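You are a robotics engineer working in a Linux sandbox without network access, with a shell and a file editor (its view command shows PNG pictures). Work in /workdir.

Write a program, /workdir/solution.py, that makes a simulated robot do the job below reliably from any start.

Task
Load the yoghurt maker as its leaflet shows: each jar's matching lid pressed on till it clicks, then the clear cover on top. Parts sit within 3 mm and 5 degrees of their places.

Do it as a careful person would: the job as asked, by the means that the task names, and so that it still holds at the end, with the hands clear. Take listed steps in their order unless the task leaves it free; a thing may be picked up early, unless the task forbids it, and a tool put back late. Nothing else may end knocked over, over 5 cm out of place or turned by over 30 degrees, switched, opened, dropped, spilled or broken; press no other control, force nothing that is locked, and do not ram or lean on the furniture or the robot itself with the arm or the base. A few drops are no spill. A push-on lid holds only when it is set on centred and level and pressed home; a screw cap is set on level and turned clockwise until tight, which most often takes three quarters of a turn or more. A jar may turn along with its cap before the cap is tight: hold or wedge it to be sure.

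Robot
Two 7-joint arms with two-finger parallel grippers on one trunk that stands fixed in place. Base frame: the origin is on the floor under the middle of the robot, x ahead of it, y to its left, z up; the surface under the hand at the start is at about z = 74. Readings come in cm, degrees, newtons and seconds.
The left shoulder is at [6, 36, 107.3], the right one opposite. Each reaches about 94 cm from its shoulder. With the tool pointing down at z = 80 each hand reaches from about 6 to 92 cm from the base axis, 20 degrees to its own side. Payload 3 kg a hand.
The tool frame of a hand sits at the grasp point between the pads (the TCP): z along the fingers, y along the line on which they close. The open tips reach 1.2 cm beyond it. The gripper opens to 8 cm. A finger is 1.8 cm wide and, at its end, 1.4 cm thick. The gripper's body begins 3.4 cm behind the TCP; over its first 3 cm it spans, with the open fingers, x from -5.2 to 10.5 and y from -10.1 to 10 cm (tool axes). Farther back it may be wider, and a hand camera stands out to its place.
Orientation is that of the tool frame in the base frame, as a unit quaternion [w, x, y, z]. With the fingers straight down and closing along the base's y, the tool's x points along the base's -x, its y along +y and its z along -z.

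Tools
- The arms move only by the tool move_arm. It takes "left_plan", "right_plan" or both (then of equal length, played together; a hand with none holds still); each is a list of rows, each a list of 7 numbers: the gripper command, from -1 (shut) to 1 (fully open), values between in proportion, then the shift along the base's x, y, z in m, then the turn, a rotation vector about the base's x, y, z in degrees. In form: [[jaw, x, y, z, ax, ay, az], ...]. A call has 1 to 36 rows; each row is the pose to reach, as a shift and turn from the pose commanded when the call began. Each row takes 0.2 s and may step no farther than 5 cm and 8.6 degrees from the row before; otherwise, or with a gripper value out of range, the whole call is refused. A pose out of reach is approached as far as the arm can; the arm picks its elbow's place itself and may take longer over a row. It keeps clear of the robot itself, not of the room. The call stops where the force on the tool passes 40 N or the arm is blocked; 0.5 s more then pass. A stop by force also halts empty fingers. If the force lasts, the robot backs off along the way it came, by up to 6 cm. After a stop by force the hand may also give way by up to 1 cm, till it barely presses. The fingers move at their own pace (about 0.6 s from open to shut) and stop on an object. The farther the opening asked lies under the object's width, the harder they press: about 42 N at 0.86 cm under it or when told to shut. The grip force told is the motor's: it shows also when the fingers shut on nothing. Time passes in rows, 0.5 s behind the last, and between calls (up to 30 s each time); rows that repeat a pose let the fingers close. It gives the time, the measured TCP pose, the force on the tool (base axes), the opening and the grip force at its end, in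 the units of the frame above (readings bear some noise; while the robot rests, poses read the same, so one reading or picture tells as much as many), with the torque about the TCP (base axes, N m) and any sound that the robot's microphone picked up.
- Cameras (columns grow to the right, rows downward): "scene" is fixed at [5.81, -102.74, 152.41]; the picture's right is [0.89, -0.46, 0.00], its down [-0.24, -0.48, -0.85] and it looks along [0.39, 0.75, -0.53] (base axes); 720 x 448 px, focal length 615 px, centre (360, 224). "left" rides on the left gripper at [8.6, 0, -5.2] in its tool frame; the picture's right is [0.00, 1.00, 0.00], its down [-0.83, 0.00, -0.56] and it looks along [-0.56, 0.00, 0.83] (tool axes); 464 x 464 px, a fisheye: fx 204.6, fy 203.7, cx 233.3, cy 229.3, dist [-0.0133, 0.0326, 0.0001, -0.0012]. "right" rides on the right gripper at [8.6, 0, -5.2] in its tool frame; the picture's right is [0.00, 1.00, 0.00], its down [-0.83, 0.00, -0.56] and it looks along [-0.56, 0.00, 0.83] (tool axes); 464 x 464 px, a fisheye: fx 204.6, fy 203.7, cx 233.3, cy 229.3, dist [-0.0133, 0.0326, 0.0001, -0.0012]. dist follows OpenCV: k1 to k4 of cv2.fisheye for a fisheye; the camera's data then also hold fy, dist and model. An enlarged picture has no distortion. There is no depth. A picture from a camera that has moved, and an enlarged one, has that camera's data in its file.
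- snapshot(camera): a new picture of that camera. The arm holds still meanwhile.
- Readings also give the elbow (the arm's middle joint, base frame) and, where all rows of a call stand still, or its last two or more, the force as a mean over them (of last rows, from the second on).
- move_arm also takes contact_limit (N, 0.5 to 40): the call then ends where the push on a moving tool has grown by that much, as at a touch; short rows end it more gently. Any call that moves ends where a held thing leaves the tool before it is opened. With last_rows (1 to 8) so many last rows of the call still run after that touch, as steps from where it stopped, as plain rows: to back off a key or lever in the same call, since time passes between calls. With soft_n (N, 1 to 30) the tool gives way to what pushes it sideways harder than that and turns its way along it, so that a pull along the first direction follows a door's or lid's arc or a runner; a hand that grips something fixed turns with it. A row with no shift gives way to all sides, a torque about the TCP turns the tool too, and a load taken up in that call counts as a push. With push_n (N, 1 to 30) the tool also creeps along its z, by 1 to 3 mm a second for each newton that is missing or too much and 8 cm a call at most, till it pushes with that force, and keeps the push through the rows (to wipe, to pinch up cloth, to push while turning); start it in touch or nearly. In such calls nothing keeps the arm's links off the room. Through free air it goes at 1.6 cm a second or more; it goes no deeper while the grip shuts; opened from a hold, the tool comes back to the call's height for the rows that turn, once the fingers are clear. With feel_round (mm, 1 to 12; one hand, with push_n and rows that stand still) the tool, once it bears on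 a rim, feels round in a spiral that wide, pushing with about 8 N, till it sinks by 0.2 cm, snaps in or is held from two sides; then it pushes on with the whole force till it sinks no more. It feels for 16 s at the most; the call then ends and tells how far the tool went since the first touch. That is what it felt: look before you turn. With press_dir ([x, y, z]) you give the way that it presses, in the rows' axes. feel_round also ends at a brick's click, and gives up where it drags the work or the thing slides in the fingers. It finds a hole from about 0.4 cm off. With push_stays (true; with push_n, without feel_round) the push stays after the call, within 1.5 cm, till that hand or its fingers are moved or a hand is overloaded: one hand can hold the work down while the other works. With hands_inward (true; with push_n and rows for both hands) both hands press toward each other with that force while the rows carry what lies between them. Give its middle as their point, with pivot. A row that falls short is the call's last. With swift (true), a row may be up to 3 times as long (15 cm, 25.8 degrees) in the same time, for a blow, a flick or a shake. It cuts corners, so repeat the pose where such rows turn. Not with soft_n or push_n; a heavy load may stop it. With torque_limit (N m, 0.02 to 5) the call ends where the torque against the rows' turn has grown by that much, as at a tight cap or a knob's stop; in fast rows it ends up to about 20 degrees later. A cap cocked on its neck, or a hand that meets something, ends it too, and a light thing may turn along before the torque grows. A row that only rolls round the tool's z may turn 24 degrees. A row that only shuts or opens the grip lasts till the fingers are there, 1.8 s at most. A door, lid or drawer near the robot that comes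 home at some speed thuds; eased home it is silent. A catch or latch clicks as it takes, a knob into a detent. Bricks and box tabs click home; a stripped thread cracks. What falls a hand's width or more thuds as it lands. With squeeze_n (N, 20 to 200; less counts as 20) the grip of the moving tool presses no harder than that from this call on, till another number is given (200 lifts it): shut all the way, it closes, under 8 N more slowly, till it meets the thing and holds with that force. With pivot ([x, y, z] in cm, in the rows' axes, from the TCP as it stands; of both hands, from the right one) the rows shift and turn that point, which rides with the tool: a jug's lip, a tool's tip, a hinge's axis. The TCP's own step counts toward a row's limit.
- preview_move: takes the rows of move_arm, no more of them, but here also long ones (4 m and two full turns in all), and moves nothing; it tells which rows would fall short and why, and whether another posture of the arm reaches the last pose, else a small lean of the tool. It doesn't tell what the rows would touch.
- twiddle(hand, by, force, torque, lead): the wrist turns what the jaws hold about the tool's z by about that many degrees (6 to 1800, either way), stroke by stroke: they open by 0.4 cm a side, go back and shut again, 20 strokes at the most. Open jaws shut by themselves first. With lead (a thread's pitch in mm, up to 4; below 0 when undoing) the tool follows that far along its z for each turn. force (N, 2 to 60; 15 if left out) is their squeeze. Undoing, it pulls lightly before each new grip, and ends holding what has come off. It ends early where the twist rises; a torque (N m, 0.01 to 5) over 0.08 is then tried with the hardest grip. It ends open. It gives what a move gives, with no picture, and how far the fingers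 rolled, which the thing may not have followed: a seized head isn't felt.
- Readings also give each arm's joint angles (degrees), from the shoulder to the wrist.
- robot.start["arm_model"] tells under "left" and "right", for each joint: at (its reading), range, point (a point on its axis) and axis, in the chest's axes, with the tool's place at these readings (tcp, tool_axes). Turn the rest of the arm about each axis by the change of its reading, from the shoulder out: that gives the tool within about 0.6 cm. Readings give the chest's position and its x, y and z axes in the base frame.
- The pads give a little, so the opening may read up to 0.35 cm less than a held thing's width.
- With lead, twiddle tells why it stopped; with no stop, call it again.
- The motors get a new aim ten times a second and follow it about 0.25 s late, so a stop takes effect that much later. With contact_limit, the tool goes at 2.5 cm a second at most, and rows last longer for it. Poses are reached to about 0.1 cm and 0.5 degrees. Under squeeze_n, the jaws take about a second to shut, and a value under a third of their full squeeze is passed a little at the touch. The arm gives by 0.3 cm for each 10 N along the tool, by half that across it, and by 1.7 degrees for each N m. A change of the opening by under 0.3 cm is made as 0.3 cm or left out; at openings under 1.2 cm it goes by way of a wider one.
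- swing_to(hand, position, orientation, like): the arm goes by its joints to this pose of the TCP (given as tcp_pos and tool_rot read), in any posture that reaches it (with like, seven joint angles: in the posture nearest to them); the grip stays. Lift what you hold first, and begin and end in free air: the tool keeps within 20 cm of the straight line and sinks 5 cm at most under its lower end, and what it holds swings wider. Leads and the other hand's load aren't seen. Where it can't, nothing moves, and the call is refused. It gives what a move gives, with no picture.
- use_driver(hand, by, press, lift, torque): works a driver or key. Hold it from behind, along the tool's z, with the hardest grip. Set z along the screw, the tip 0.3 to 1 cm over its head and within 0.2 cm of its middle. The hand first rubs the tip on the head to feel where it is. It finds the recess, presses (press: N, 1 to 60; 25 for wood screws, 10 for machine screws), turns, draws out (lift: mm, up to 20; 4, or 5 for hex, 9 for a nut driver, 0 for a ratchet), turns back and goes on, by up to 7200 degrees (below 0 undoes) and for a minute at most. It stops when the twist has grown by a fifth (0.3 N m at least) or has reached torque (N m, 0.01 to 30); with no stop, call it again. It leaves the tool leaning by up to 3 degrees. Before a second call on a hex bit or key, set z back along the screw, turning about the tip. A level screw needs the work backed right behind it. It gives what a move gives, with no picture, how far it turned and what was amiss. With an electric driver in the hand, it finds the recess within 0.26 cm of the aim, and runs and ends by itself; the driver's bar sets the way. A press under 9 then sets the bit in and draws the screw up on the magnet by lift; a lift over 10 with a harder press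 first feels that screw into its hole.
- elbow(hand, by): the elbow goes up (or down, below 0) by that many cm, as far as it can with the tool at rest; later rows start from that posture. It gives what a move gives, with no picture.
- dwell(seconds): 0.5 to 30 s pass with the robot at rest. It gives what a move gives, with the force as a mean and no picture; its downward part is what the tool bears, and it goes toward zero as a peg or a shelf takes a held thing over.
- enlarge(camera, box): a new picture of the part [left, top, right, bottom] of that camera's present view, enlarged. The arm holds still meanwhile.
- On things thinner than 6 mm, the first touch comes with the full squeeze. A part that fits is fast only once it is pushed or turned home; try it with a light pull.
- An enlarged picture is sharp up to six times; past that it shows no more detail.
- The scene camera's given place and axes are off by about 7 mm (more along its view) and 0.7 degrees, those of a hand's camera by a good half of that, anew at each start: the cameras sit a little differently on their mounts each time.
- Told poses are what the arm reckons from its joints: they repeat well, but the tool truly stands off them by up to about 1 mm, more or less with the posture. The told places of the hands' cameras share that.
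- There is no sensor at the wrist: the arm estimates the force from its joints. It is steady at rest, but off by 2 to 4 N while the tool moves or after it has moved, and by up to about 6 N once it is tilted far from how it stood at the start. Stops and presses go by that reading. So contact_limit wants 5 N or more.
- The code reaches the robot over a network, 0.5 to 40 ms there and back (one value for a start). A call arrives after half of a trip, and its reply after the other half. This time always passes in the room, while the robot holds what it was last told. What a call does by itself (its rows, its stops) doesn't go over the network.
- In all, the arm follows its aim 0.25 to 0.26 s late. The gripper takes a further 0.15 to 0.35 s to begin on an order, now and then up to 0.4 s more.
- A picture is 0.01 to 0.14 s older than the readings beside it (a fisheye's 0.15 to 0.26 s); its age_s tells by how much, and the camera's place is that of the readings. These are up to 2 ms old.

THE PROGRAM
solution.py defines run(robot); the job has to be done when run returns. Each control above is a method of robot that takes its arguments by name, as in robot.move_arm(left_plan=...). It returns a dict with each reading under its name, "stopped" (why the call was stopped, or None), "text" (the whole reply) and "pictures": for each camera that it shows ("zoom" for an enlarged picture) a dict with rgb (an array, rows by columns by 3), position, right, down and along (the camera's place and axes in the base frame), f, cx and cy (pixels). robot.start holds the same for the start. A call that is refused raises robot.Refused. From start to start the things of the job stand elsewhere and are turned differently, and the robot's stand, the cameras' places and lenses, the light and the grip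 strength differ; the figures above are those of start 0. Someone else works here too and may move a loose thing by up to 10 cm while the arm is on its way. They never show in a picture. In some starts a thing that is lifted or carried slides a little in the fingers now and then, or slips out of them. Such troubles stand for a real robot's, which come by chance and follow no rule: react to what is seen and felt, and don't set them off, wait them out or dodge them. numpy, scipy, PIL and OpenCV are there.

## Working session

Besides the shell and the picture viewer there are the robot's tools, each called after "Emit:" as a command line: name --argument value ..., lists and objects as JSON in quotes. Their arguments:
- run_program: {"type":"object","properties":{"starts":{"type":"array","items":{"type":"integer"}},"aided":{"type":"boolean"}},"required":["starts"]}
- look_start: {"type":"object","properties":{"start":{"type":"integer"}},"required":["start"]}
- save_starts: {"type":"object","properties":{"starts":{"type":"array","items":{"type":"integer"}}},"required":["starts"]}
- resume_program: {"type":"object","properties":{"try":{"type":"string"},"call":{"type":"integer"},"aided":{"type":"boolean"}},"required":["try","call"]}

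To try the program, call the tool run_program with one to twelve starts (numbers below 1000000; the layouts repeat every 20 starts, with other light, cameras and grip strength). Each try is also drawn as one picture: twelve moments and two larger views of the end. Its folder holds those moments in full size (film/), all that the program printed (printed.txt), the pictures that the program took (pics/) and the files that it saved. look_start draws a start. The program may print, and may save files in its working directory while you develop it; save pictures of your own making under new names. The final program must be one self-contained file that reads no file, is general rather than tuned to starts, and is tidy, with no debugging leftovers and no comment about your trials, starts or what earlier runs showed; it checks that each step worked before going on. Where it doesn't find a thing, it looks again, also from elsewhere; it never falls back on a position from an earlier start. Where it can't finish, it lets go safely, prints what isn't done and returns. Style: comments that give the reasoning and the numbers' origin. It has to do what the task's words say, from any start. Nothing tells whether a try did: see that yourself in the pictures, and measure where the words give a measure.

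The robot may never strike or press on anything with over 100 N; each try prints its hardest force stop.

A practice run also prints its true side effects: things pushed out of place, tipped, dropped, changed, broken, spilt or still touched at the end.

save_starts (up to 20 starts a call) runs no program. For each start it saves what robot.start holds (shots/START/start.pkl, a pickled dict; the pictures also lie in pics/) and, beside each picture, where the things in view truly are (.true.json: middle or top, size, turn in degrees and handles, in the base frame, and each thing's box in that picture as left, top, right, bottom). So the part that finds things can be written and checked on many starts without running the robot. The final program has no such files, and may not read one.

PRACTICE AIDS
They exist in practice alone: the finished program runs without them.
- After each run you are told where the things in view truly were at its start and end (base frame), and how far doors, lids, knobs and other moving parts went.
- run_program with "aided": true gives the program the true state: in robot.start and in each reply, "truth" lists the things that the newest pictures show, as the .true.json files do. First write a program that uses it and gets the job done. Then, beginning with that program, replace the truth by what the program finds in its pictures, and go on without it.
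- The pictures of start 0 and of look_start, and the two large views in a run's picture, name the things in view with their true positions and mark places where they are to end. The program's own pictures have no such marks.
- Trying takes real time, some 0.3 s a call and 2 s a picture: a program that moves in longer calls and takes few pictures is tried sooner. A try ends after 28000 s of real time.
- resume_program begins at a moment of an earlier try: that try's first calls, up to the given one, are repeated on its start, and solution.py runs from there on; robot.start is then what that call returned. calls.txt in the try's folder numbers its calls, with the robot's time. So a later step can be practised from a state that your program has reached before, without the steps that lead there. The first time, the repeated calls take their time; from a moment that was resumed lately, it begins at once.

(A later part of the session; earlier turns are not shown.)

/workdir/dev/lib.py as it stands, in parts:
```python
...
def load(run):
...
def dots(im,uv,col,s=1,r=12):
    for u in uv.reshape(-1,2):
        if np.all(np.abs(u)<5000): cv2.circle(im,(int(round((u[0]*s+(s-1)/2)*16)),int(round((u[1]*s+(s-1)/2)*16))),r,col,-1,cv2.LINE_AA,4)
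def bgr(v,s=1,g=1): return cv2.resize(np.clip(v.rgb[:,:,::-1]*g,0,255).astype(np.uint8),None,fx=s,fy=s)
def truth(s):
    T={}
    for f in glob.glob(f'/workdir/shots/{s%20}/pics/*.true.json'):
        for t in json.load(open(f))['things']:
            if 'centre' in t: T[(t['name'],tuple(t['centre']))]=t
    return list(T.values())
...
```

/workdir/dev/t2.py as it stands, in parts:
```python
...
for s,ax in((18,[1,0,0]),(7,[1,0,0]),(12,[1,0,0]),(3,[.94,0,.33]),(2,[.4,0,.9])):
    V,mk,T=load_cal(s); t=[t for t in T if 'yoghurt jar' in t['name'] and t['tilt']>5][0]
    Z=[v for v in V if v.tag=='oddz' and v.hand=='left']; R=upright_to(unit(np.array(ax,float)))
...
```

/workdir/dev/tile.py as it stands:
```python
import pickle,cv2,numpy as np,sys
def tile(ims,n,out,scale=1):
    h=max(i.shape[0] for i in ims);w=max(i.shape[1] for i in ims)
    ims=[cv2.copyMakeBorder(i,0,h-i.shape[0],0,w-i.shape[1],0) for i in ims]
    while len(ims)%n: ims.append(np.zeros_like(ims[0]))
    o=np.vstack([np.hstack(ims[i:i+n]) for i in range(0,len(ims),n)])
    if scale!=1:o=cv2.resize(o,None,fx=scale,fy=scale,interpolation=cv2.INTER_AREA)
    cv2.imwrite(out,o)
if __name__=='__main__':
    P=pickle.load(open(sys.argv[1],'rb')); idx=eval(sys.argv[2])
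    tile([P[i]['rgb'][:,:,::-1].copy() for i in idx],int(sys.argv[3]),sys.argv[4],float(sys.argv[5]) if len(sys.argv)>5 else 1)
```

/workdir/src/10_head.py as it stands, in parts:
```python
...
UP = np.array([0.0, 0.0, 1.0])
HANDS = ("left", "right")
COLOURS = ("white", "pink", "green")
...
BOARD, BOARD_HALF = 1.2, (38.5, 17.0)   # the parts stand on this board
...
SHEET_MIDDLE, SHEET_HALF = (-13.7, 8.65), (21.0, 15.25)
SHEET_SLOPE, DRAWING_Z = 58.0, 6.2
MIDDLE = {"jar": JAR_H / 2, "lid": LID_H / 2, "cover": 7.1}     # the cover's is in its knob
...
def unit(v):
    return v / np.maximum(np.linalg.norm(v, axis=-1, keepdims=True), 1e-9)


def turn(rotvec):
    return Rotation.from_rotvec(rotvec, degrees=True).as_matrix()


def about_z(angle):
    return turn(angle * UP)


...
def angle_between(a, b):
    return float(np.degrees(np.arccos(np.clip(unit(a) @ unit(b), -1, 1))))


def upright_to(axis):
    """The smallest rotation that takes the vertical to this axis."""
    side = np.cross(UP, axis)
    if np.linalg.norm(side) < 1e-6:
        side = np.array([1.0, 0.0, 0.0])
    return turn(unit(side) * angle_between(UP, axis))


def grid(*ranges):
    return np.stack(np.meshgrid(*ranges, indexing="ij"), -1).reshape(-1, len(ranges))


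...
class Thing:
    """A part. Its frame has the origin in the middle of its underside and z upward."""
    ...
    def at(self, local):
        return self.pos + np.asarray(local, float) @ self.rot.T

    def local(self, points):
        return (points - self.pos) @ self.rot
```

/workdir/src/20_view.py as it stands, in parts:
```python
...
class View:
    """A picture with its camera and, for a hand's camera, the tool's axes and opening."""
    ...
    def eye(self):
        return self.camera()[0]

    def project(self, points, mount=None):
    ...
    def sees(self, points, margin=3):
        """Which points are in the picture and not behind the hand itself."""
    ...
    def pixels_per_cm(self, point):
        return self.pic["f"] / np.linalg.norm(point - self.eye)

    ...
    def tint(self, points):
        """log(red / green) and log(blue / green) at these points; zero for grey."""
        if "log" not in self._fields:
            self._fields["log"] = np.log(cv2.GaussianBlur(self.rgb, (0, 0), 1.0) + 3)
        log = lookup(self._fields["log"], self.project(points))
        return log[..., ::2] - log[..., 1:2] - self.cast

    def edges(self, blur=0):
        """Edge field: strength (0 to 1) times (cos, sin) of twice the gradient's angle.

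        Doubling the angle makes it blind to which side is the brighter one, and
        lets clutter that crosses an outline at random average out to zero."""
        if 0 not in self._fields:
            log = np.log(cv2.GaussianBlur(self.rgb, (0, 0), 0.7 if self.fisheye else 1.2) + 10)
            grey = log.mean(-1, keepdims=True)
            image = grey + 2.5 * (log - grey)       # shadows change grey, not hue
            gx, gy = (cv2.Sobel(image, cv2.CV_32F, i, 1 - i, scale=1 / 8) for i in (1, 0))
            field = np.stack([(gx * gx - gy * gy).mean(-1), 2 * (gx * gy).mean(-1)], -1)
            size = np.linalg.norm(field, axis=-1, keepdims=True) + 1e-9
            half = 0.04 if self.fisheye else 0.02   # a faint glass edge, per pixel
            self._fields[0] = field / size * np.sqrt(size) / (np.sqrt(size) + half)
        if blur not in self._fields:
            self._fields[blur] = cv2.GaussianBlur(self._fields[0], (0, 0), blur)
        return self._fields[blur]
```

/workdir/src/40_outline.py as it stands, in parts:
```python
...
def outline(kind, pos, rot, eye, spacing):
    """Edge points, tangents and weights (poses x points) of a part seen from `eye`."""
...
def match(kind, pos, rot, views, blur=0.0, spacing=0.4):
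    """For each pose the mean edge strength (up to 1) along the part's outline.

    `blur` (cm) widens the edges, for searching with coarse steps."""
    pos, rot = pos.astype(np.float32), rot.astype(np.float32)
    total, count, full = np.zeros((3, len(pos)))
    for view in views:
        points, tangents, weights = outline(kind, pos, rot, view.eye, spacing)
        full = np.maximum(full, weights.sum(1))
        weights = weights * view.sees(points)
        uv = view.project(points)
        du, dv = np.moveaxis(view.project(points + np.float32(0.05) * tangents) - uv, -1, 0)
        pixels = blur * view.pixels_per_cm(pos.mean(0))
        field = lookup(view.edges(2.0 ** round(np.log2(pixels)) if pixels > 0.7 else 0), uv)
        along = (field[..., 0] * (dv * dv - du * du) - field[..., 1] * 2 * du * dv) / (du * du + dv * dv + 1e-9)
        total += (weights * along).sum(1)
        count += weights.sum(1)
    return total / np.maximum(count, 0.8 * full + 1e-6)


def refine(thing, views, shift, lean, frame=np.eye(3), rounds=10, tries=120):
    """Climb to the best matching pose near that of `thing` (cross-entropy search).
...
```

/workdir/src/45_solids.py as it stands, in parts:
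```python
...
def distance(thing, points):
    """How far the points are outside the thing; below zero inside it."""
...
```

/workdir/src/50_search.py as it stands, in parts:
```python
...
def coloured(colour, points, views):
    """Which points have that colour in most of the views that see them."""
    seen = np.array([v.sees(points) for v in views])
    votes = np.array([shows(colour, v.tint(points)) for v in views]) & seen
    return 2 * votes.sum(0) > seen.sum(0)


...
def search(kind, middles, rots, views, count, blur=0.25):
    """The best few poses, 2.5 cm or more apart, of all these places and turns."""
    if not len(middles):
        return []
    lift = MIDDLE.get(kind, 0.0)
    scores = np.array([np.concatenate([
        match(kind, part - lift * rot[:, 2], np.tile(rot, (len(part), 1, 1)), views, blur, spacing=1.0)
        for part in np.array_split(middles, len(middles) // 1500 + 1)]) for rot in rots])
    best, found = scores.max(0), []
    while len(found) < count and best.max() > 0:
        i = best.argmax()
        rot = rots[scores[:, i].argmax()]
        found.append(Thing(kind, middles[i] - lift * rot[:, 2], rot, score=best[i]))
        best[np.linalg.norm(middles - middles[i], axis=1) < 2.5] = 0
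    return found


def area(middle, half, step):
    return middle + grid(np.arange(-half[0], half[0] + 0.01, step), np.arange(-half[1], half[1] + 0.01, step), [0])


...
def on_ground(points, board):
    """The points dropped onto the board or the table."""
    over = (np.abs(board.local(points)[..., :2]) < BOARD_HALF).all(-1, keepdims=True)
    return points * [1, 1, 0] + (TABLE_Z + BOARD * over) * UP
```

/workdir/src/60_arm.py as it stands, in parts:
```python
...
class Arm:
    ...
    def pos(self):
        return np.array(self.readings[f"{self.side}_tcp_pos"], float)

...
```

View /workdir/dev/a.png

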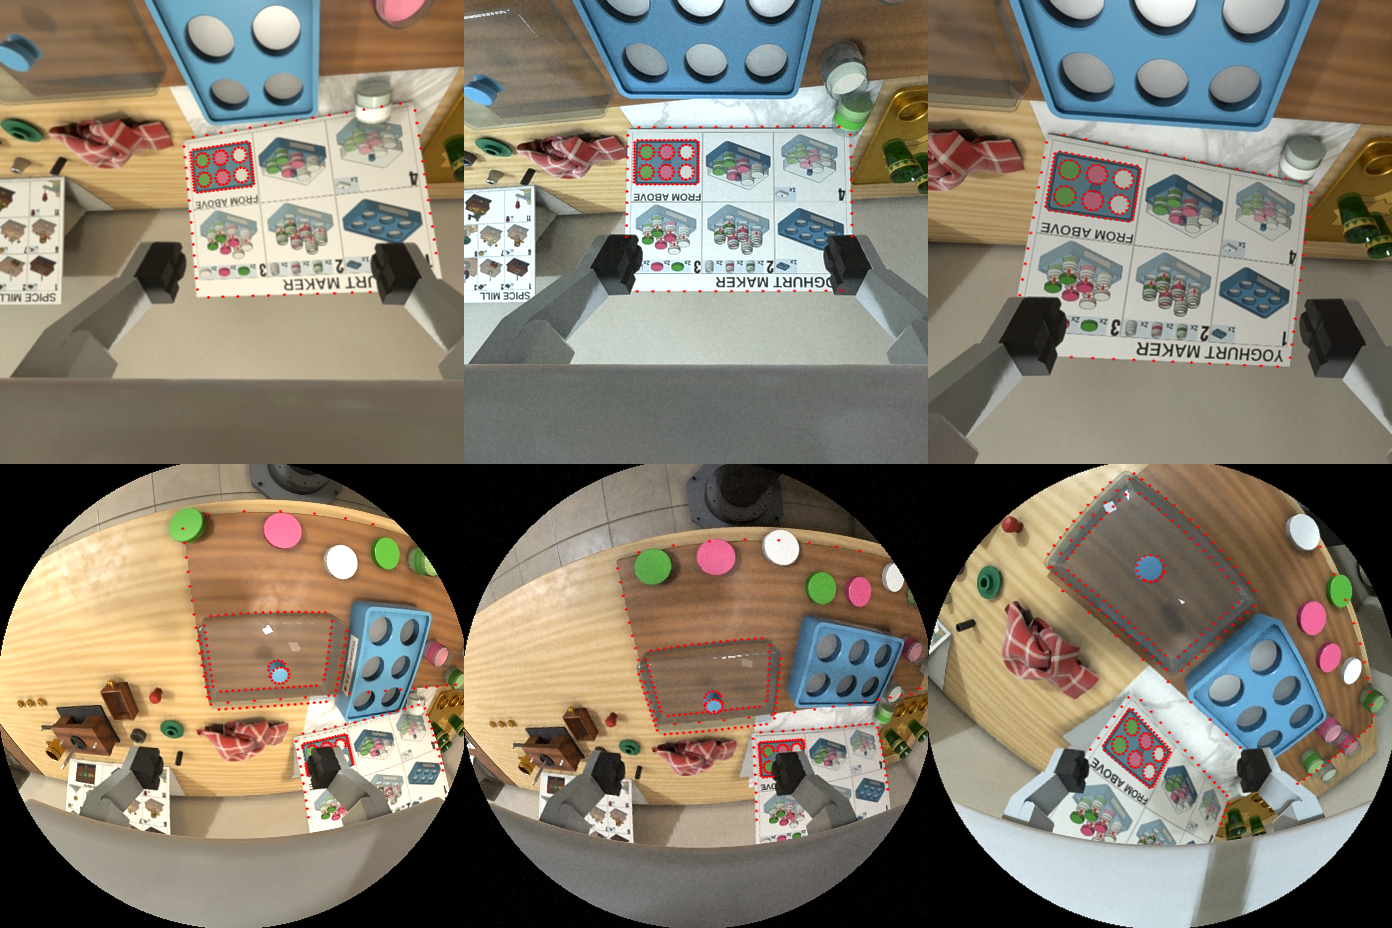

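```bash
cd /workdir && sed -i 's/^SHEET_SLOPE, DRAWING_Z = 58.0, 6.2/SHEET_SLOPE, DRAWING_Z = 58.5, 6.0/' src/10_head.py && cat >> src/50_search.py <<'E'


def flipped(thing):
    rot = thing.rot @ turn([180, 0, 0])
    return replace(thing, pos=thing.middle - MIDDLE[thing.kind] * rot[:, 2], rot=rot)


def fit_free(thing, views, shift, lean):
    """Fit a round part's place and lean, trying it either way up."""
    fit = refine(thing, views, shift, [lean, lean, 0], thing.rot)
    fits = [refine(t, views, 0.25, [4, 4, 0], t.rot, tries=64) for t in (fit, flipped(fit))]
    return fits
E
cat > dev/t8.py <<'E'
from lib import *
C=pickle.load(open('dev/cal2.pkl','rb'))
def name(T,j):
    d,t=min(((np.linalg.norm(np.array(t['centre'])-j.middle),t['name']) for t in T))
    return (t[0]+('L' if 'lid' in t else 'J')+f'{d:.1f}') if d<4 and 'jar' in t else '--'
for s in (2,3,7,10,12,18,27):
    run=f'runs/009_start{s}' if s<20 else 'runs/010_start27'
    V,m=load(run); T=truth(s); W=[v for v in V if v.tag in('sv','wide')]
    for h in HANDS: m[h].mount[:],m[h].cast[:]=C[s][0][h]
    mk,b,lf,cv=[Thing(*t) for t in C[s][1]]
    print(s); t0=time.time(); found=[]
    G=on_ground(b.at(area(0*UP,np.add(BOARD_HALF,12),.6)),b)
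    for kind in('jar','lid'):
        o=[]
        for col in COLOURS:
            M=G+MIDDLE[kind]*UP; M=M[np.min([distance(t,M) for t in(mk,lf,cv)],0)>2]; M=M[coloured(col,M,W)]
            for j in search(kind,M,[np.eye(3)],W,5):
                j=refine(j,W,[.3,.3,0],0,rounds=5,tries=48); j.colour=col
                if j.score>.3: o.append(f'{name(T,j)} {j.score:.2f}')
                if j.score>.5: found.append(j)
        print('  ',kind,' | '.join(o))
    print('   t',time.time()-t0)
    for t in [t for t in T if t.get('tilt',0)>5 and 'jar' in t['name']]:
        t0=time.time(); kind=t['name'][-3:]; col=t['name'].split()[0]
        G=on_ground(b.at(area(0*UP,np.add(BOARD_HALF,14),1.1)),b); M=G+(2.9 if kind=='jar' else 1.3)*UP
        M=M[np.min([distance(t,M) for t in[mk,lf,cv]+[f for f in found if np.linalg.norm(f.middle-t['centre'])>3]],0)>MIDDLE[kind]/2]; M=M[coloured(col,M,W)]
        rots=[np.eye(3)]+[about_z(a)@turn([0,90,0]) for a in range(0,360,30)]+[about_z(a)@turn([0,45,0]) for a in range(0,360,60)]
        R=search(kind,M,rots,W,6,blur=.45); t1=time.time()
        o=[]
        for j in R:
            f=fit_free(j,W,.6,15); o.append(f'{j.score:.2f}>'+'/'.join(f'{name(T,x)} {x.score:.2f} {x.lean:.0f}' for x in f))
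        print('   odd',len(M),round(t1-t0,1),round(time.time()-t1,1),' | '.join(o))
E
python3 dev/t8.py
```

```text
2
   jar wJ2.1 0.40 | wJ0.1 0.57 | wL2.6 0.33 | wL2.6 0.31 | pJ0.1 0.63 | pJ0.1 0.64 | pL2.8 0.34 | pJ2.3 0.40 | gJ0.0 0.68 | gJ0.1 0.67 | gL2.5 0.30
   lid wL0.1 0.79 | wL0.1 0.79 | wJ3.8 0.32 | pL0.1 0.83 | pL0.1 0.81 | pJ2.5 0.45 | pJ2.6 0.40 | -- 0.31 | gL0.1 0.83 | -- 0.69 | gJ2.5 0.47 | gJ2.6 0.41 | gJ3.6 0.36
   t 3.77822208404541
   odd 1106 3.2 6.1 0.28>wL0.5 0.53 26/wL0.3 0.54 154 | 0.24>wL0.7 0.52 28/wL0.4 0.53 151 | 0.22>-- 0.33 50/-- 0.22 131 | 0.21>wJ1.2 0.37 56/wJ1.4 0.36 125 | 0.21>-- 0.27 55/-- 0.31 128 | 0.19>-- 0.31 50/-- 0.23 130
3
   jar wJ0.0 0.58 | wL2.5 0.35 | pJ0.1 0.66 | pJ0.1 0.64 | pL2.9 0.35 | pL2.6 0.32 | gJ0.0 0.65 | gJ0.1 0.66 | gL3.0 0.48 | gJ1.5 0.34
   lid wL0.1 0.81 | wL0.1 0.77 | wJ2.6 0.45 | -- 0.32 | pL0.1 0.78 | pL0.2 0.78 | pJ2.6 0.60 | pJ2.5 0.49 | gL0.1 0.81 | gL0.6 0.65 | -- 0.68 | gJ2.6 0.50 | gJ2.5 0.42
   t 3.8014557361602783
   odd 1328 3.9 6.2 0.30>wL0.5 0.53 24/wL0.4 0.55 155 | 0.22>-- 0.29 41/-- 0.15 135 | 0.21>wJ0.4 0.36 53/wJ0.4 0.38 127 | 0.20>-- 0.39 33/-- 0.43 145 | 0.20>wL0.5 0.42 36/wL0.4 0.40 143 | 0.20>-- 0.28 45/-- 0.27 134
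   odd 44 0.1 2.6 0.46>gL1.1 0.73 7/gL1.1 0.74 174 | 0.29>gJ0.7 0.64 33/gJ0.7 0.64 147 | 0.13>-- 0.68 3/-- 0.70 176 | 0.13>gL1.0 0.73 8/gL1.0 0.74 171 | 0.11>-- 0.46 100/-- 0.45 79 | 0.10>-- 0.46 58/-- 0.47 123
7
   jar wJ0.3 0.51 | wL2.6 0.34 | wJ2.5 0.40 | pJ0.3 0.61 | pJ0.2 0.63 | pJ1.7 0.31 | gJ0.2 0.65 | gJ0.2 0.64 | gL2.6 0.34 | gL2.6 0.30 | gJ1.9 0.31
   lid wL0.1 0.84 | wL0.1 0.75 | wJ2.6 0.31 | pL0.2 0.81 | pL0.1 0.81 | pJ2.6 0.50 | pJ2.7 0.46 | -- 0.33 | gL0.2 0.81 | gL0.1 0.76 | -- 0.70 | gJ2.6 0.49 | gJ2.6 0.47
   t 3.7477240562438965
   odd 1443 4.1 6.3 0.30>wL0.3 0.56 21/wL0.5 0.58 156 | 0.24>-- 0.33 54/-- 0.30 127 | 0.23>-- 0.34 54/-- 0.25 127 | 0.23>-- 0.34 53/-- 0.18 128 | 0.22>wL0.3 0.55 32/wL0.3 0.54 145 | 0.22>-- 0.31 54/-- 0.28 129
10
   jar wJ0.1 0.64 | wJ0.1 0.42 | wL2.5 0.36 | pJ0.0 0.61 | pJ0.1 0.59 | pL2.9 0.42 | pJ3.1 0.34 | gL1.5 0.52 | gJ0.1 0.60 | gJ0.1 0.57 | gL3.2 0.43
   lid wL0.1 0.83 | wL0.1 0.83 | wJ2.5 0.45 | wJ3.9 0.34 | pL0.1 0.79 | pL0.1 0.81 | pJ2.6 0.40 | pJ2.5 0.37 | -- 0.32 | gL1.1 0.76 | gL0.1 0.83 | -- 0.71 | gJ2.5 0.41 | gL1.3 0.56
   t 3.7555856704711914
   odd 70 0.1 2.3 0.46>gL1.0 0.77 6/gL1.0 0.78 174 | 0.22>gJ1.0 0.57 60/gJ0.9 0.57 121 | 0.20>gJ1.3 0.50 112/gJ1.3 0.50 65 | 0.20>wJ1.4 0.50 64/wJ1.3 0.50 116 | 0.19>gL0.4 0.73 8/gL0.3 0.75 172 | 0.14>-- 0.65 6/-- 0.67 174
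12
   jar wJ0.2 0.54 | wL2.5 0.33 | gL2.8 0.34 | wJ2.7 0.34 | pJ0.1 0.66 | pJ0.1 0.57 | pL2.7 0.36 | pJ1.8 0.31 | gJ0.1 0.66 | gJ0.1 0.64 | gJ2.1 0.43
   lid wL0.2 0.82 | wL0.1 0.83 | wJ2.0 0.32 | pL0.1 0.81 | pL0.1 0.81 | pJ2.5 0.46 | pJ2.5 0.43 | -- 0.30 | gL0.1 0.84 | -- 0.77 | gL1.0 0.70 | gJ2.7 0.44 | gL1.3 0.56
   t 3.5529797077178955
   odd 1445 3.9 6.0 0.27>wL0.5 0.53 23/wL0.5 0.54 153 | 0.23>-- 0.34 55/-- 0.26 136 | 0.22>-- 0.58 66/-- 0.58 113 | 0.22>-- 0.32 55/-- 0.19 126 | 0.21>wL0.3 0.52 38/wL0.3 0.52 142 | 0.21>-- 0.32 55/-- 0.30 128
   odd 58 0.1 2.6 0.37>gL0.8 0.73 5/gL0.7 0.73 175 | 0.24>gJ2.1 0.55 109/gJ2.0 0.56 70 | 0.21>gL0.8 0.73 5/gL0.8 0.73 176 | 0.17>gJ0.6 0.62 32/gJ0.6 0.62 149 | 0.16>-- 0.64 76/-- 0.63 103 | 0.14>-- 0.30 16/-- 0.30 166
18
   jar wJ0.1 0.56 | wJ0.1 0.51 | wL2.6 0.33 | pJ0.1 0.61 | pJ0.0 0.62 | pL2.5 0.48 | gJ0.1 0.67 | gL2.5 0.33
   lid wL0.2 0.85 | wL0.1 0.79 | wJ2.5 0.37 | pL0.1 0.80 | pL0.1 0.82 | pJ2.6 0.45 | pJ2.7 0.34 | -- 0.31 | gL0.1 0.83 | -- 0.66 | gJ2.6 0.43 | gJ2.0 0.34
   t 3.6680004596710205
   odd 85 0.3 6.1 0.29>gL0.2 0.54 16/gL0.4 0.56 165 | 0.27>-- 0.55 56/-- 0.55 126 | 0.27>gJ0.6 0.54 109/gJ0.3 0.44 67 | 0.21>-- 0.46 58/-- 0.45 123 | 0.14>-- 0.27 43/-- 0.23 141 | 0.13>gJ1.2 0.49 72/gJ0.5 0.48 112
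27
   jar wJ0.1 0.55 | wJ2.2 0.35 | pJ0.1 0.63 | pJ0.1 0.61 | gJ0.0 0.68 | gJ0.0 0.63 | gL2.9 0.32
   lid wL0.1 0.83 | wL0.1 0.72 | wJ2.5 0.31 | pL0.1 0.82 | pL0.1 0.82 | pJ2.8 0.40 | pJ2.6 0.39 | -- 0.30 | gL0.1 0.79 | gL0.1 0.76 | -- 0.67 | gJ2.6 0.48 | gJ2.7 0.43
   t 4.0356669425964355
   odd 1505 4.4 6.3 0.26>wL0.5 0.50 32/wL0.4 0.51 143 | 0.24>wL0.2 0.50 28/wL0.7 0.51 149 | 0.21>wJ0.1 0.42 89/wJ0.2 0.27 91 | 0.21>-- 0.31 57/-- 0.27 127 | 0.21>-- 0.37 35/-- 0.40 145 | 0.21>-- 0.28 51/-- 0.22 133
```

```bash
cd /workdir && cat >> dev/lib.py <<'E'
def load_cal(s):
    C=pickle.load(open('dev/cal2.pkl','rb'))
    run=f'runs/009_start{s}' if s<20 else 'runs/010_start27'
    V,m=load(run)
    for h in HANDS: m[h].mount[:],m[h].cast[:]=C[s][0][h]
    return V,[v for v in V if v.tag in('sv','wide')],[Thing(*t) for t in C[s][1]],truth(s)
def tname(T,j):
    d,t=min(((np.linalg.norm(np.array(t['centre'])-j.middle),t['name']) for t in T))
    return (t[0]+('L' if 'lid' in t else 'J')+f'{d:.1f}') if d<4 and 'jar' in t else '--'
def crop(v,p,cm=6,size=170,things=()):
    u=v.project(np.array(p,float)); k=size/2/(cm*v.pixels_per_cm(np.array(p)))
    im=cv2.warpAffine(bgr(v,1,1.2),np.array([[k,0,size/2-k*u[0]],[0,k,size/2-k*u[1]]]),(size,size),flags=cv2.INTER_CUBIC)
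    for t in things:
        q,_,w=outline(t.kind,t.pos[None].astype(np.float32),t.rot[None].astype(np.float32),v.eye,.5); q=q[w>0]; dots(im,(v.project(q[v.sees(q)])-u)*k+size/2,(0,0,255),1,10)
    return im
E
cat > dev/v.py <<'E'
from lib import *
ims=[]
for s,k in((2,'jar'),(3,'jar'),(12,'jar'),(27,'jar'),(18,'jar'),(10,'lid')):
    V,W,_,T=load_cal(s); t=[t for t in T if t.get('tilt',0)>5 and t['name'].endswith(k)][0]
    ims+=[crop(v,t['centre']) for v in W]
tile(ims,8,'dev/a.png')
E
python3 dev/v.py
```

```text
(no output)
```

View /workdir/dev/a.png

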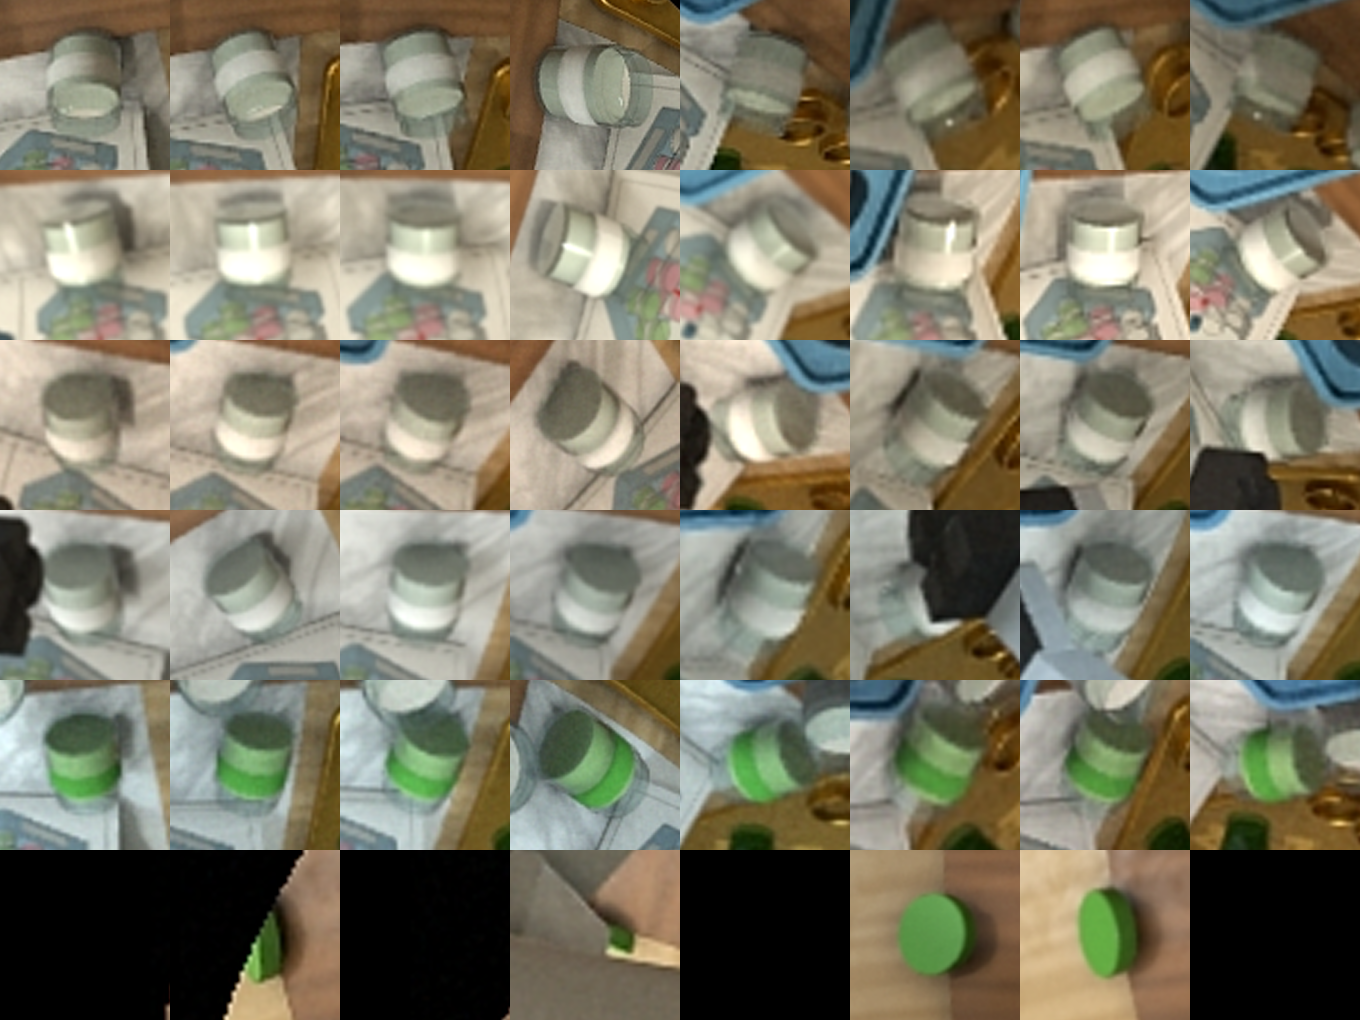

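```bash
cd /workdir && cat > dev/t9.py <<'E'
from lib import *
PAR=dict(mode=0)
old=View.edges
def edges(self,blur=0):
    if 0 not in self._fields and PAR['mode']:
        log = np.log(cv2.GaussianBlur(self.rgb, (0, 0), 0.7 if self.fisheye else 1.2) + 10)
        grey = log.mean(-1, keepdims=True); image = grey + PAR['hue'] * (log - grey)
        gx, gy = (cv2.Sobel(image, cv2.CV_32F, i, 1 - i, scale=1 / 8) for i in (1, 0))
        field = np.stack([(gx * gx - gy * gy).mean(-1), 2 * (gx * gy).mean(-1)], -1)
        size = np.linalg.norm(field, axis=-1) + 1e-9; p=PAR['p']; g=size**(p/2)
        s=g/(cv2.GaussianBlur(g,(0,0),PAR['sg'])+PAR['n']**p)/2
        self._fields[0]=field*(s/size)[...,None]
    return old(self,blur)
View.edges=edges
D=[]
for s,ax in((18,[1,0,0]),(7,[1,0,0]),(12,[1,-.1,0]),(3,[.94,.16,.33]),(2,[.4,0.05,.9])):
    V,W,F,T=load_cal(s); t=[t for t in T if 'yoghurt jar' in t['name'] and t['tilt']>5][0]
    Z=[v for v in V if v.tag=='oddz' and v.hand=='left']; R=upright_to(unit(np.array(ax,float)))
    j=Thing('jar',np.array(t['centre'])-3.1*R[:,2],R,t['name'].split()[0])
    for _ in range(3): j=refine(j,Z,.12,3)
    print(s,j.middle,j.axis,j.score); D.append((s,W,F,T,j))
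V,W,F,T=load_cal(27); D.append((27,W,F,T,D[1][4]))
pickle.dump({d[0]:(d[4].pos,d[4].rot,d[4].colour) for d in D},open('dev/odd.pkl','wb'))
rots=[np.eye(3)]+[about_z(a)@turn([0,90,0]) for a in range(7,360,30)]+[about_z(a)@turn([0,50,0]) for a in range(0,360,60)]
for par in(dict(mode=0),dict(mode=1,hue=2.5,p=1,sg=2,n=.005),dict(mode=1,hue=2.5,p=2,sg=2,n=.012),dict(mode=1,hue=2.5,p=2,sg=1.5,n=.008)):
    PAR.update(par); print(par); o=[]
    for s,W,(mk,b,lf,cv),T,j in D:
        for v in W: v._fields={}
        G=on_ground(b.at(area(0*UP,np.add(BOARD_HALF,14),1.1)),b); M=G+2.9*UP
        oth=[Thing(t['name'][-3:],np.array([*t['centre'][:2],75.2]),np.eye(3)) for t in T if 'jar' in t['name'] and t['tilt']<5]
        M=M[np.min([distance(t,M) for t in[mk,lf,cv]+oth],0)>2]; M=M[coloured(j.colour,M,W)]
        R=search('jar',M,rots,W,30,blur=.45); k=[i for i,r in enumerate(R) if np.linalg.norm(r.middle-j.middle)<1.6]
        o.append(f"{s}: fine {match('jar',j.pos[None],j.rot[None],W)[0]:.2f} c {match('jar',j.pos[None],j.rot[None],W,.45)[0]:.2f} top {R[0].score:.2f} rank {k[:1]} {k and round(angle_between(R[k[0]].axis,j.axis))}")
    print('   ',' | '.join(o))
E
python3 dev/t9.py
```

```text
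18 [67.96 35.04 76.55] [ 1.    0.04 -0.01] 0.7121461129843346
7 [89.81 14.71 76.55] [ 1.   -0.02 -0.02] 0.6377337967351875
12 [86.71 12.21 76.52] [ 1.   -0.1  -0.02] 0.609334549073152
3 [82.25 18.41 77.39] [0.93 0.17 0.32] 0.5689575579600659
2 [75.02 29.48 77.82] [0.41 0.09 0.91] 0.6523231618639833
{'mode': 0}
    18: fine 0.58 c 0.37 top 0.33 rank [0] 5 | 7: fine 0.39 c 0.23 top 0.25 rank [7] 8 | 12: fine 0.43 c 0.24 top 0.24 rank [7] 13 | 3: fine 0.37 c 0.18 top 0.22 rank [0] 105 | 2: fine 0.41 c 0.22 top 0.24 rank [2] 68 | 27: fine 0.33 c 0.23 top 0.22 rank [6] 8
{'mode': 1, 'hue': 2.5, 'p': 1, 'sg': 2, 'n': 0.005}
    18: fine 0.48 c 0.28 top 0.25 rank [0] 5 | 7: fine 0.35 c 0.20 top 0.21 rank [6] 8 | 12: fine 0.39 c 0.20 top 0.19 rank [7] 13 | 3: fine 0.33 c 0.15 top 0.17 rank [0] 105 | 2: fine 0.36 c 0.18 top 0.18 rank [3] 68 | 27: fine 0.30 c 0.20 top 0.22 rank [5] 8
{'mode': 1, 'hue': 2.5, 'p': 2, 'sg': 2, 'n': 0.012}
    18: fine 0.55 c 0.29 top 0.26 rank [0] 5 | 7: fine 0.40 c 0.21 top 0.20 rank [4] 8 | 12: fine 0.46 c 0.22 top 0.18 rank [3] 13 | 3: fine 0.38 c 0.17 top 0.16 rank [0] 105 | 2: fine 0.41 c 0.19 top 0.17 rank [1] 68 | 27: fine 0.35 c 0.22 top 0.19 rank [1] 8
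{'mode': 1, 'hue': 2.5, 'p': 2, 'sg': 1.5, 'n': 0.008}
    18: fine 0.49 c 0.27 top 0.24 rank [0] 5 | 7: fine 0.36 c 0.19 top 0.20 rank [6] 8 | 12: fine 0.41 c 0.20 top 0.18 rank [5] 13 | 3: fine 0.34 c 0.15 top 0.16 rank [1] 105 | 2: fine 0.38 c 0.18 top 0.17 rank [2] 68 | 27: fine 0.31 c 0.20 top 0.21 rank [6] 8
```

```bash
cd /workdir && python3 - <<'E'
p='src/50_search.py'; s=open(p).read()
s=s[:s.index('\n\ndef flipped')]
s+='''

def hunt(kind, middles, views):
    """The best pose of a round part that lies any way up near one of these places.

    Many guesses climb at once; the worse ones drop out as the edges get sharper."""
    if not len(middles):
        return None
    rng = np.random.default_rng(0)
    ways = np.array([about_z(a) @ turn([0, lean, 0]) for lean, step in ((0, 360), (40, 60), (85, 30), (150, 120))
                     for a in range(0, 360, step)])
    middles, rots = np.repeat(middles, len(ways), 0), np.tile(ways, (len(middles), 1, 1))
    score = match(kind, middles - MIDDLE[kind] * rots[..., 2], rots, views, 0.45, 1.4)
    for keep, step, rounds in ((600, 0.4, 8), (200, 0.25, 14), (60, 0.15, 24), (16, 0.06, 30)):
        best = np.argsort(-score)[:keep]
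        middles, rots, score = middles[best], rots[best], np.full(len(best), -1.0)
        if keep == 60:      # the parts look much the same upside down
            middles, score = np.tile(middles, (2, 1)), np.tile(score, 2)
            rots = np.vstack([rots, rots @ turn([180, 0, 0])])
        for i in range(rounds):
            jitter = step * (i > 0) * rng.standard_normal((2, len(score), 3))
            new, turned = middles + jitter[0], turn(25 * jitter[1]) @ rots
            trial = match(kind, new - MIDDLE[kind] * turned[..., 2], turned, views, 0.7 * step, 0.8)
            better = trial > score
            middles[better], rots[better], score[better] = new[better], turned[better], trial[better]
    i = score.argmax()
    return refine(Thing(kind, middles[i] - MIDDLE[kind] * rots[i, :, 2], rots[i]), views, 0.1, 2, tries=64)
'''
s=s.replace('''    scores = np.array([np.concatenate([
        match(kind, part - lift * rot[:, 2], np.tile(rot, (len(part), 1, 1)), views, blur, spacing=1.0)
        for part in np.array_split(middles, len(middles) // 1500 + 1)]) for rot in rots])
''','''    scores = np.array([match(kind, middles - lift * rot[:, 2], np.tile(rot, (len(middles), 1, 1)), views, blur, 1.0)
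                       for rot in rots])
''')
open(p,'w').write(s)
p='src/40_outline.py'; s=open(p).read()
s=s.replace('''    pos, rot = pos.astype(np.float32), rot.astype(np.float32)
''','''    if len(pos) > 1000:         # small batches stay in the processor's cache
        return np.concatenate([match(kind, pos[i:i + 1000], rot[i:i + 1000], views, blur, spacing)
                               for i in range(0, len(pos), 1000)])
    pos, rot = pos.astype(np.float32), rot.astype(np.float32)
''')
s=s.replace('''    for view in views:
        points, tangents, weights = outline''','''    for view in views:
        points, tangents, weights = outline''')
open(p,'w').write(s)
E
cat > dev/t10.py <<'E'
exec(open('dev/t9.py').read().split('D=[]')[0])
O=pickle.load(open('dev/odd.pkl','rb'))
PAR.update(eval(sys.argv[1]))
for s in O:
    V,W,(mk,b,lf,cv),T=load_cal(s); j=Thing('jar',*O[s])
    G=on_ground(b.at(area(0*UP,np.add(BOARD_HALF,14),1.1)),b); M=G+2.9*UP
    oth=[Thing(t['name'][-3:],np.array([*t['centre'][:2],75.2]),np.eye(3)) for t in T if 'jar' in t['name'] and t['tilt']<5]
    M=M[np.min([distance(t,M) for t in[mk,lf,cv]+oth],0)>2]; M=M[coloured(j.colour,M,W)]
    t0=time.time(); r=hunt('jar',M,W); t1=time.time(); f=hunt('jar',M[np.linalg.norm(M-j.middle,axis=1)>6],W)
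    Z=[v for v in V if v.tag=='oddz' and v.hand=='left']
    print(s,f'{t1-t0:.1f}s {r.score:.2f} err {np.linalg.norm(r.middle-j.middle):.2f} {angle_between(r.axis,j.axis):.0f} false {f.score:.2f}',f.middle,tname(T,f),end=' ')
    if Z:
        r=hunt('jar',j.middle+.4+grid(*[[-1.1,0,1.1]]*3),Z); print(f'zoom {r.score:.2f} err {np.linalg.norm(r.middle-j.middle):.2f} {angle_between(r.axis,j.axis):.0f}',end='')
    print()
for s in (3,10,12):
    V,W,(mk,b,lf,cv),T=load_cal(s); t=[t for t in T if 'lid' in t['name'] and t['tilt']>5][0]; Z=[v for v in V if v.tag=='oddz' and v.hand=='right']
    for X in(W,Z):
        r=hunt('lid',np.array(t['centre'])+.4+grid(*[[-1.1,0,1.1]]*3),X); print(s,f'{r.score:.2f}',r.middle-t['centre'],round(r.lean),t['tilt'],end=' | ')
    print()
E
python3 dev/t10.py "dict(mode=0)" > /tmp/a.txt & python3 dev/t10.py "dict(mode=1,hue=2.5,p=2,sg=2,n=.012)"; wait; echo; cat /tmp/a.txt
```

```text
18 2.9s 0.61 err 0.10 2 false 0.39 [ 78.03 -34.23  76.15] -- zoom 0.61 err 0.03 0
7 5.9s 0.50 err 0.22 2 false 0.45 [ 32.56 -20.15  76.84] -- zoom 0.64 err 0.04 0
12 6.3s 0.55 err 77.35 126 false 0.54 [ 23.94 -31.    77.14] -- zoom 0.63 err 0.03 0
3 6.1s 0.52 err 74.56 74 false 0.52 [ 34.31 -40.36  76.97] -- zoom 0.55 err 0.03 0
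2 5.5s 0.64 err 62.52 120 false 0.66 [ 35.82 -18.27  77.71] -- zoom 0.66 err 0.01 0
27 6.2s 0.46 err 0.27 3 false 0.42 [40.74 47.77 77.6 ] -- 
3 0.79 [ 0.02 -0.03 -0.25] 19 19 | 3 0.75 [ 0.03  0.09 -0.03] 19 19 | 
10 0.82 [-0.13 -0.04 -0.24] 158 22 | 10 0.81 [-0.02  0.13 -0.06] 157 22 | 
12 0.67 [ 0.05  0.03 -0.13] 157 21 | 12 0.81 [-0.1   0.02 -0.03] 159 21 | 

18 3.0s 0.61 err 0.13 1 false 0.56 [74.87 60.53 76.17] -- zoom 0.71 err 0.01 0
7 5.9s 0.45 err 27.93 78 false 0.46 [72.89 36.94 76.24] -- zoom 0.64 err 0.02 0
12 6.1s 0.54 err 78.10 123 false 0.54 [ 23.3  -32.36  76.8 ] -- zoom 0.61 err 0.00 0
3 6.5s 0.43 err 55.58 73 false 0.44 [ 33.81 -41.31  76.57] -- zoom 0.44 err 0.25 5
2 5.1s 0.51 err 62.56 124 false 0.51 [ 34.59 -18.8   77.04] -- zoom 0.65 err 0.01 0
27 5.9s 0.43 err 27.52 74 false 0.42 [72.34 36.47 76.61] -- 
3 0.74 [ 0.02 -0.35 -1.31] 172 19 | 3 0.86 [ 0.05  0.09 -0.05] 19 19 | 
10 0.77 [-0.12  0.02 -0.07] 158 22 | 10 0.85 [-0.01  0.13 -0.06] 22 22 | 
12 0.73 [-0.27 -0.08 -0.7 ] 175 21 | 12 0.87 [-0.1   0.02 -0.04] 159 21 | 
```

```bash
cd /workdir && python3 - <<'E'
p='src/20_view.py'; s=open(p).read()
s=s.replace('''            size = np.linalg.norm(field, axis=-1, keepdims=True) + 1e-9
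            half = 0.04 if self.fisheye else 0.02   # a faint glass edge, per pixel
            self._fields[0] = field / size * np.sqrt(size) / (np.sqrt(size) + half)
''','''            # Measured against their surroundings, faint edges count like strong ones,
            # down to the grain of about 0.012 per pixel.
            around = cv2.GaussianBlur(np.linalg.norm(field, axis=-1), (0, 0), 2.0)
            self._fields[0] = field / (2 * (around[..., None] + 0.012 ** 2))
''').replace("strength (0 to 1)","strength (0 to about 1)")
open(p,'w').write(s)
p='src/40_outline.py'; s=open(p).read()
s=s.replace('''    return total / np.maximum(count, 0.8 * full + 1e-6)''','''    # Clutter can fit in a single view, so what few of the views see is marked down.
    return total / np.maximum(count, 0.8 * min(len(views), 3) * full + 1e-6)''')
open(p,'w').write(s)
E
cat > dev/v.py <<'E'
from lib import *
ims=[]
for s in (2,3,7,10,12,18,27):
    V,W,(mk,b,lf,cv),T=load_cal(s)
    G=on_ground(b.at(area(0*UP,np.add(BOARD_HALF,12),.6)),b)
    M=G+.65*UP; M=M[np.min([distance(t,M) for t in(mk,lf,cv)],0)>2]; M=M[coloured('green',M,W)]
    o=[]
    for j in search('lid',M,[np.eye(3)],W,4):
        j=refine(j,W,[.3,.3,0],0,rounds=5,tries=48)
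        P=j.at([[1.8*np.cos(a),1.8*np.sin(a),1.3] for a in range(6)]+[[0,0,1.3]])
        x=np.array([np.median(v.tint(P),0) for v in W if v.sees(P).all()])
        o.append(f'{tname(T,j)} {j.score:.2f} {b.local(j.pos)[:2].round()} {np.median(x,0)} b-r {x[:,1]-x[:,0]}')
        if tname(T,j)=='--' and s in(3,27): ims+=[crop(v,j.pos,things=[j]) for v in W[4:]]
    print(s,*o,sep='\n   ')
tile(ims,8,'dev/a.png')
E
python3 dev/v.py
```

```text
2
   gL0.1 0.82 [ 6. -9.] [-0.58 -0.88] b-r [ 0.07 -0.09 -0.06 -0.3  -0.34 -0.3  -0.37]
   -- 0.46 [48. 24.] [-0.48 -0.33] b-r [-0.08  0.15  0.14  0.22]
   gJ2.7 0.36 [-28.   7.] [-0.21 -0.49] b-r [-0.32 -0.3  -0.26 -0.37 -0.22 -0.62]
   gJ2.6 0.32 [-21. -10.] [-0.19 -0.52] b-r [-0.41 -0.46 -0.3  -0.2  -0.25 -0.26]
3
   gL0.1 0.79 [  5. -12.] [-0.56 -0.96] b-r [-0.36 -0.41 -0.49 -0.37 -0.29 -0.37]
   -- 0.48 [48. 24.] [-0.5  -0.32] b-r [-0.05  0.13  0.18  0.26  0.25]
   gJ2.6 0.39 [-28.  13.] [-0.27 -0.57] b-r [-0.35 -0.31 -0.25 -0.4  -0.27 -0.47]
   gJ2.5 0.35 [ -3. -13.] [-0.15 -0.5 ] b-r [-0.39 -0.41 -0.29 -0.19 -0.35 -0.26]
7
   gL0.2 0.73 [  5. -16.] [-0.61 -0.96] b-r [-0.17 -0.35 -0.34 -0.36]
   gL0.1 0.67 [ 31. -17.] [-0.46 -0.63] b-r [-0.03 -0.3 ]
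   -- 0.50 [48. 24.] [-0.52 -0.32] b-r [0.11 0.12 0.28 0.25]
   gJ2.6 0.38 [-24. -16.] [-0.28 -0.64] b-r [-0.37 -0.24 -0.39 -0.29]
10
   gL0.1 0.84 [ 5. -7.] [-0.55 -0.93] b-r [-0.36 -0.24 -0.46 -0.26 -0.4  -0.37 -0.24 -0.35]
   gL1.1 0.52 [39. -7.] [-0.52 -0.76] b-r [-0.14 -0.33]
   -- 0.53 [48. 24.] [-0.54 -0.36] b-r [0.01 0.13 0.18 0.27 0.22]
   gJ2.6 0.30 [-21.  14.] [-0.23 -0.55] b-r [-0.3  -0.35 -0.28 -0.3  -0.21 -0.38 -0.25 -0.35]
12
   gL0.1 0.84 [ 6. -7.] [-0.52 -0.77] b-r [-0.25 -0.22 -0.07 -0.37 -0.39 -0.24 -0.38]
   -- 0.60 [48. 24.] [-0.57 -0.35] b-r [0.18 0.19 0.3  0.25]
   gJ2.7 0.33 [-23.   4.] [-0.19 -0.55] b-r [-0.31 -0.38 -0.29 -0.4  -0.26 -0.35 -0.29 -0.46]
   gL1.0 0.40 [ 38. -15.] [-0.29 -0.7 ] b-r [-0.41]
18
   gL0.1 0.82 [ 6. -9.] [-0.58 -0.85] b-r [ 0.02 -0.11  0.02 -0.27 -0.34 -0.34 -0.34]
   -- 0.47 [48. 24.] [-0.49 -0.3 ] b-r [-0.04  0.2   0.19  0.29  0.2 ]
   gJ2.6 0.35 [-21. -11.] [-0.18 -0.5 ] b-r [-0.35 -0.41 -0.35 -0.14 -0.25 -0.23]
   gJ2.0 0.26 [-23.  22.] [-0.2  -0.38] b-r [-0.21 -0.19 -0.19 -0.18 -0.15 -0.2  -0.21 -0.19]
27
   gL0.1 0.74 [  5. -16.] [-0.58 -0.9 ] b-r [-0.08 -0.24 -0.29 -0.34 -0.35 -0.34]
   gL0.1 0.74 [ 31. -17.] [-0.42 -0.48] b-r [-0.04 -0.3  -0.06]
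   -- 0.48 [48. 24.] [-0.56 -0.32] b-r [0.1  0.16 0.32 0.24 0.23]
   gJ2.6 0.37 [-28.   6.] [-0.22 -0.53] b-r [-0.35 -0.37 -0.28 -0.26 -0.32 -0.29 -0.27 -0.22]
```

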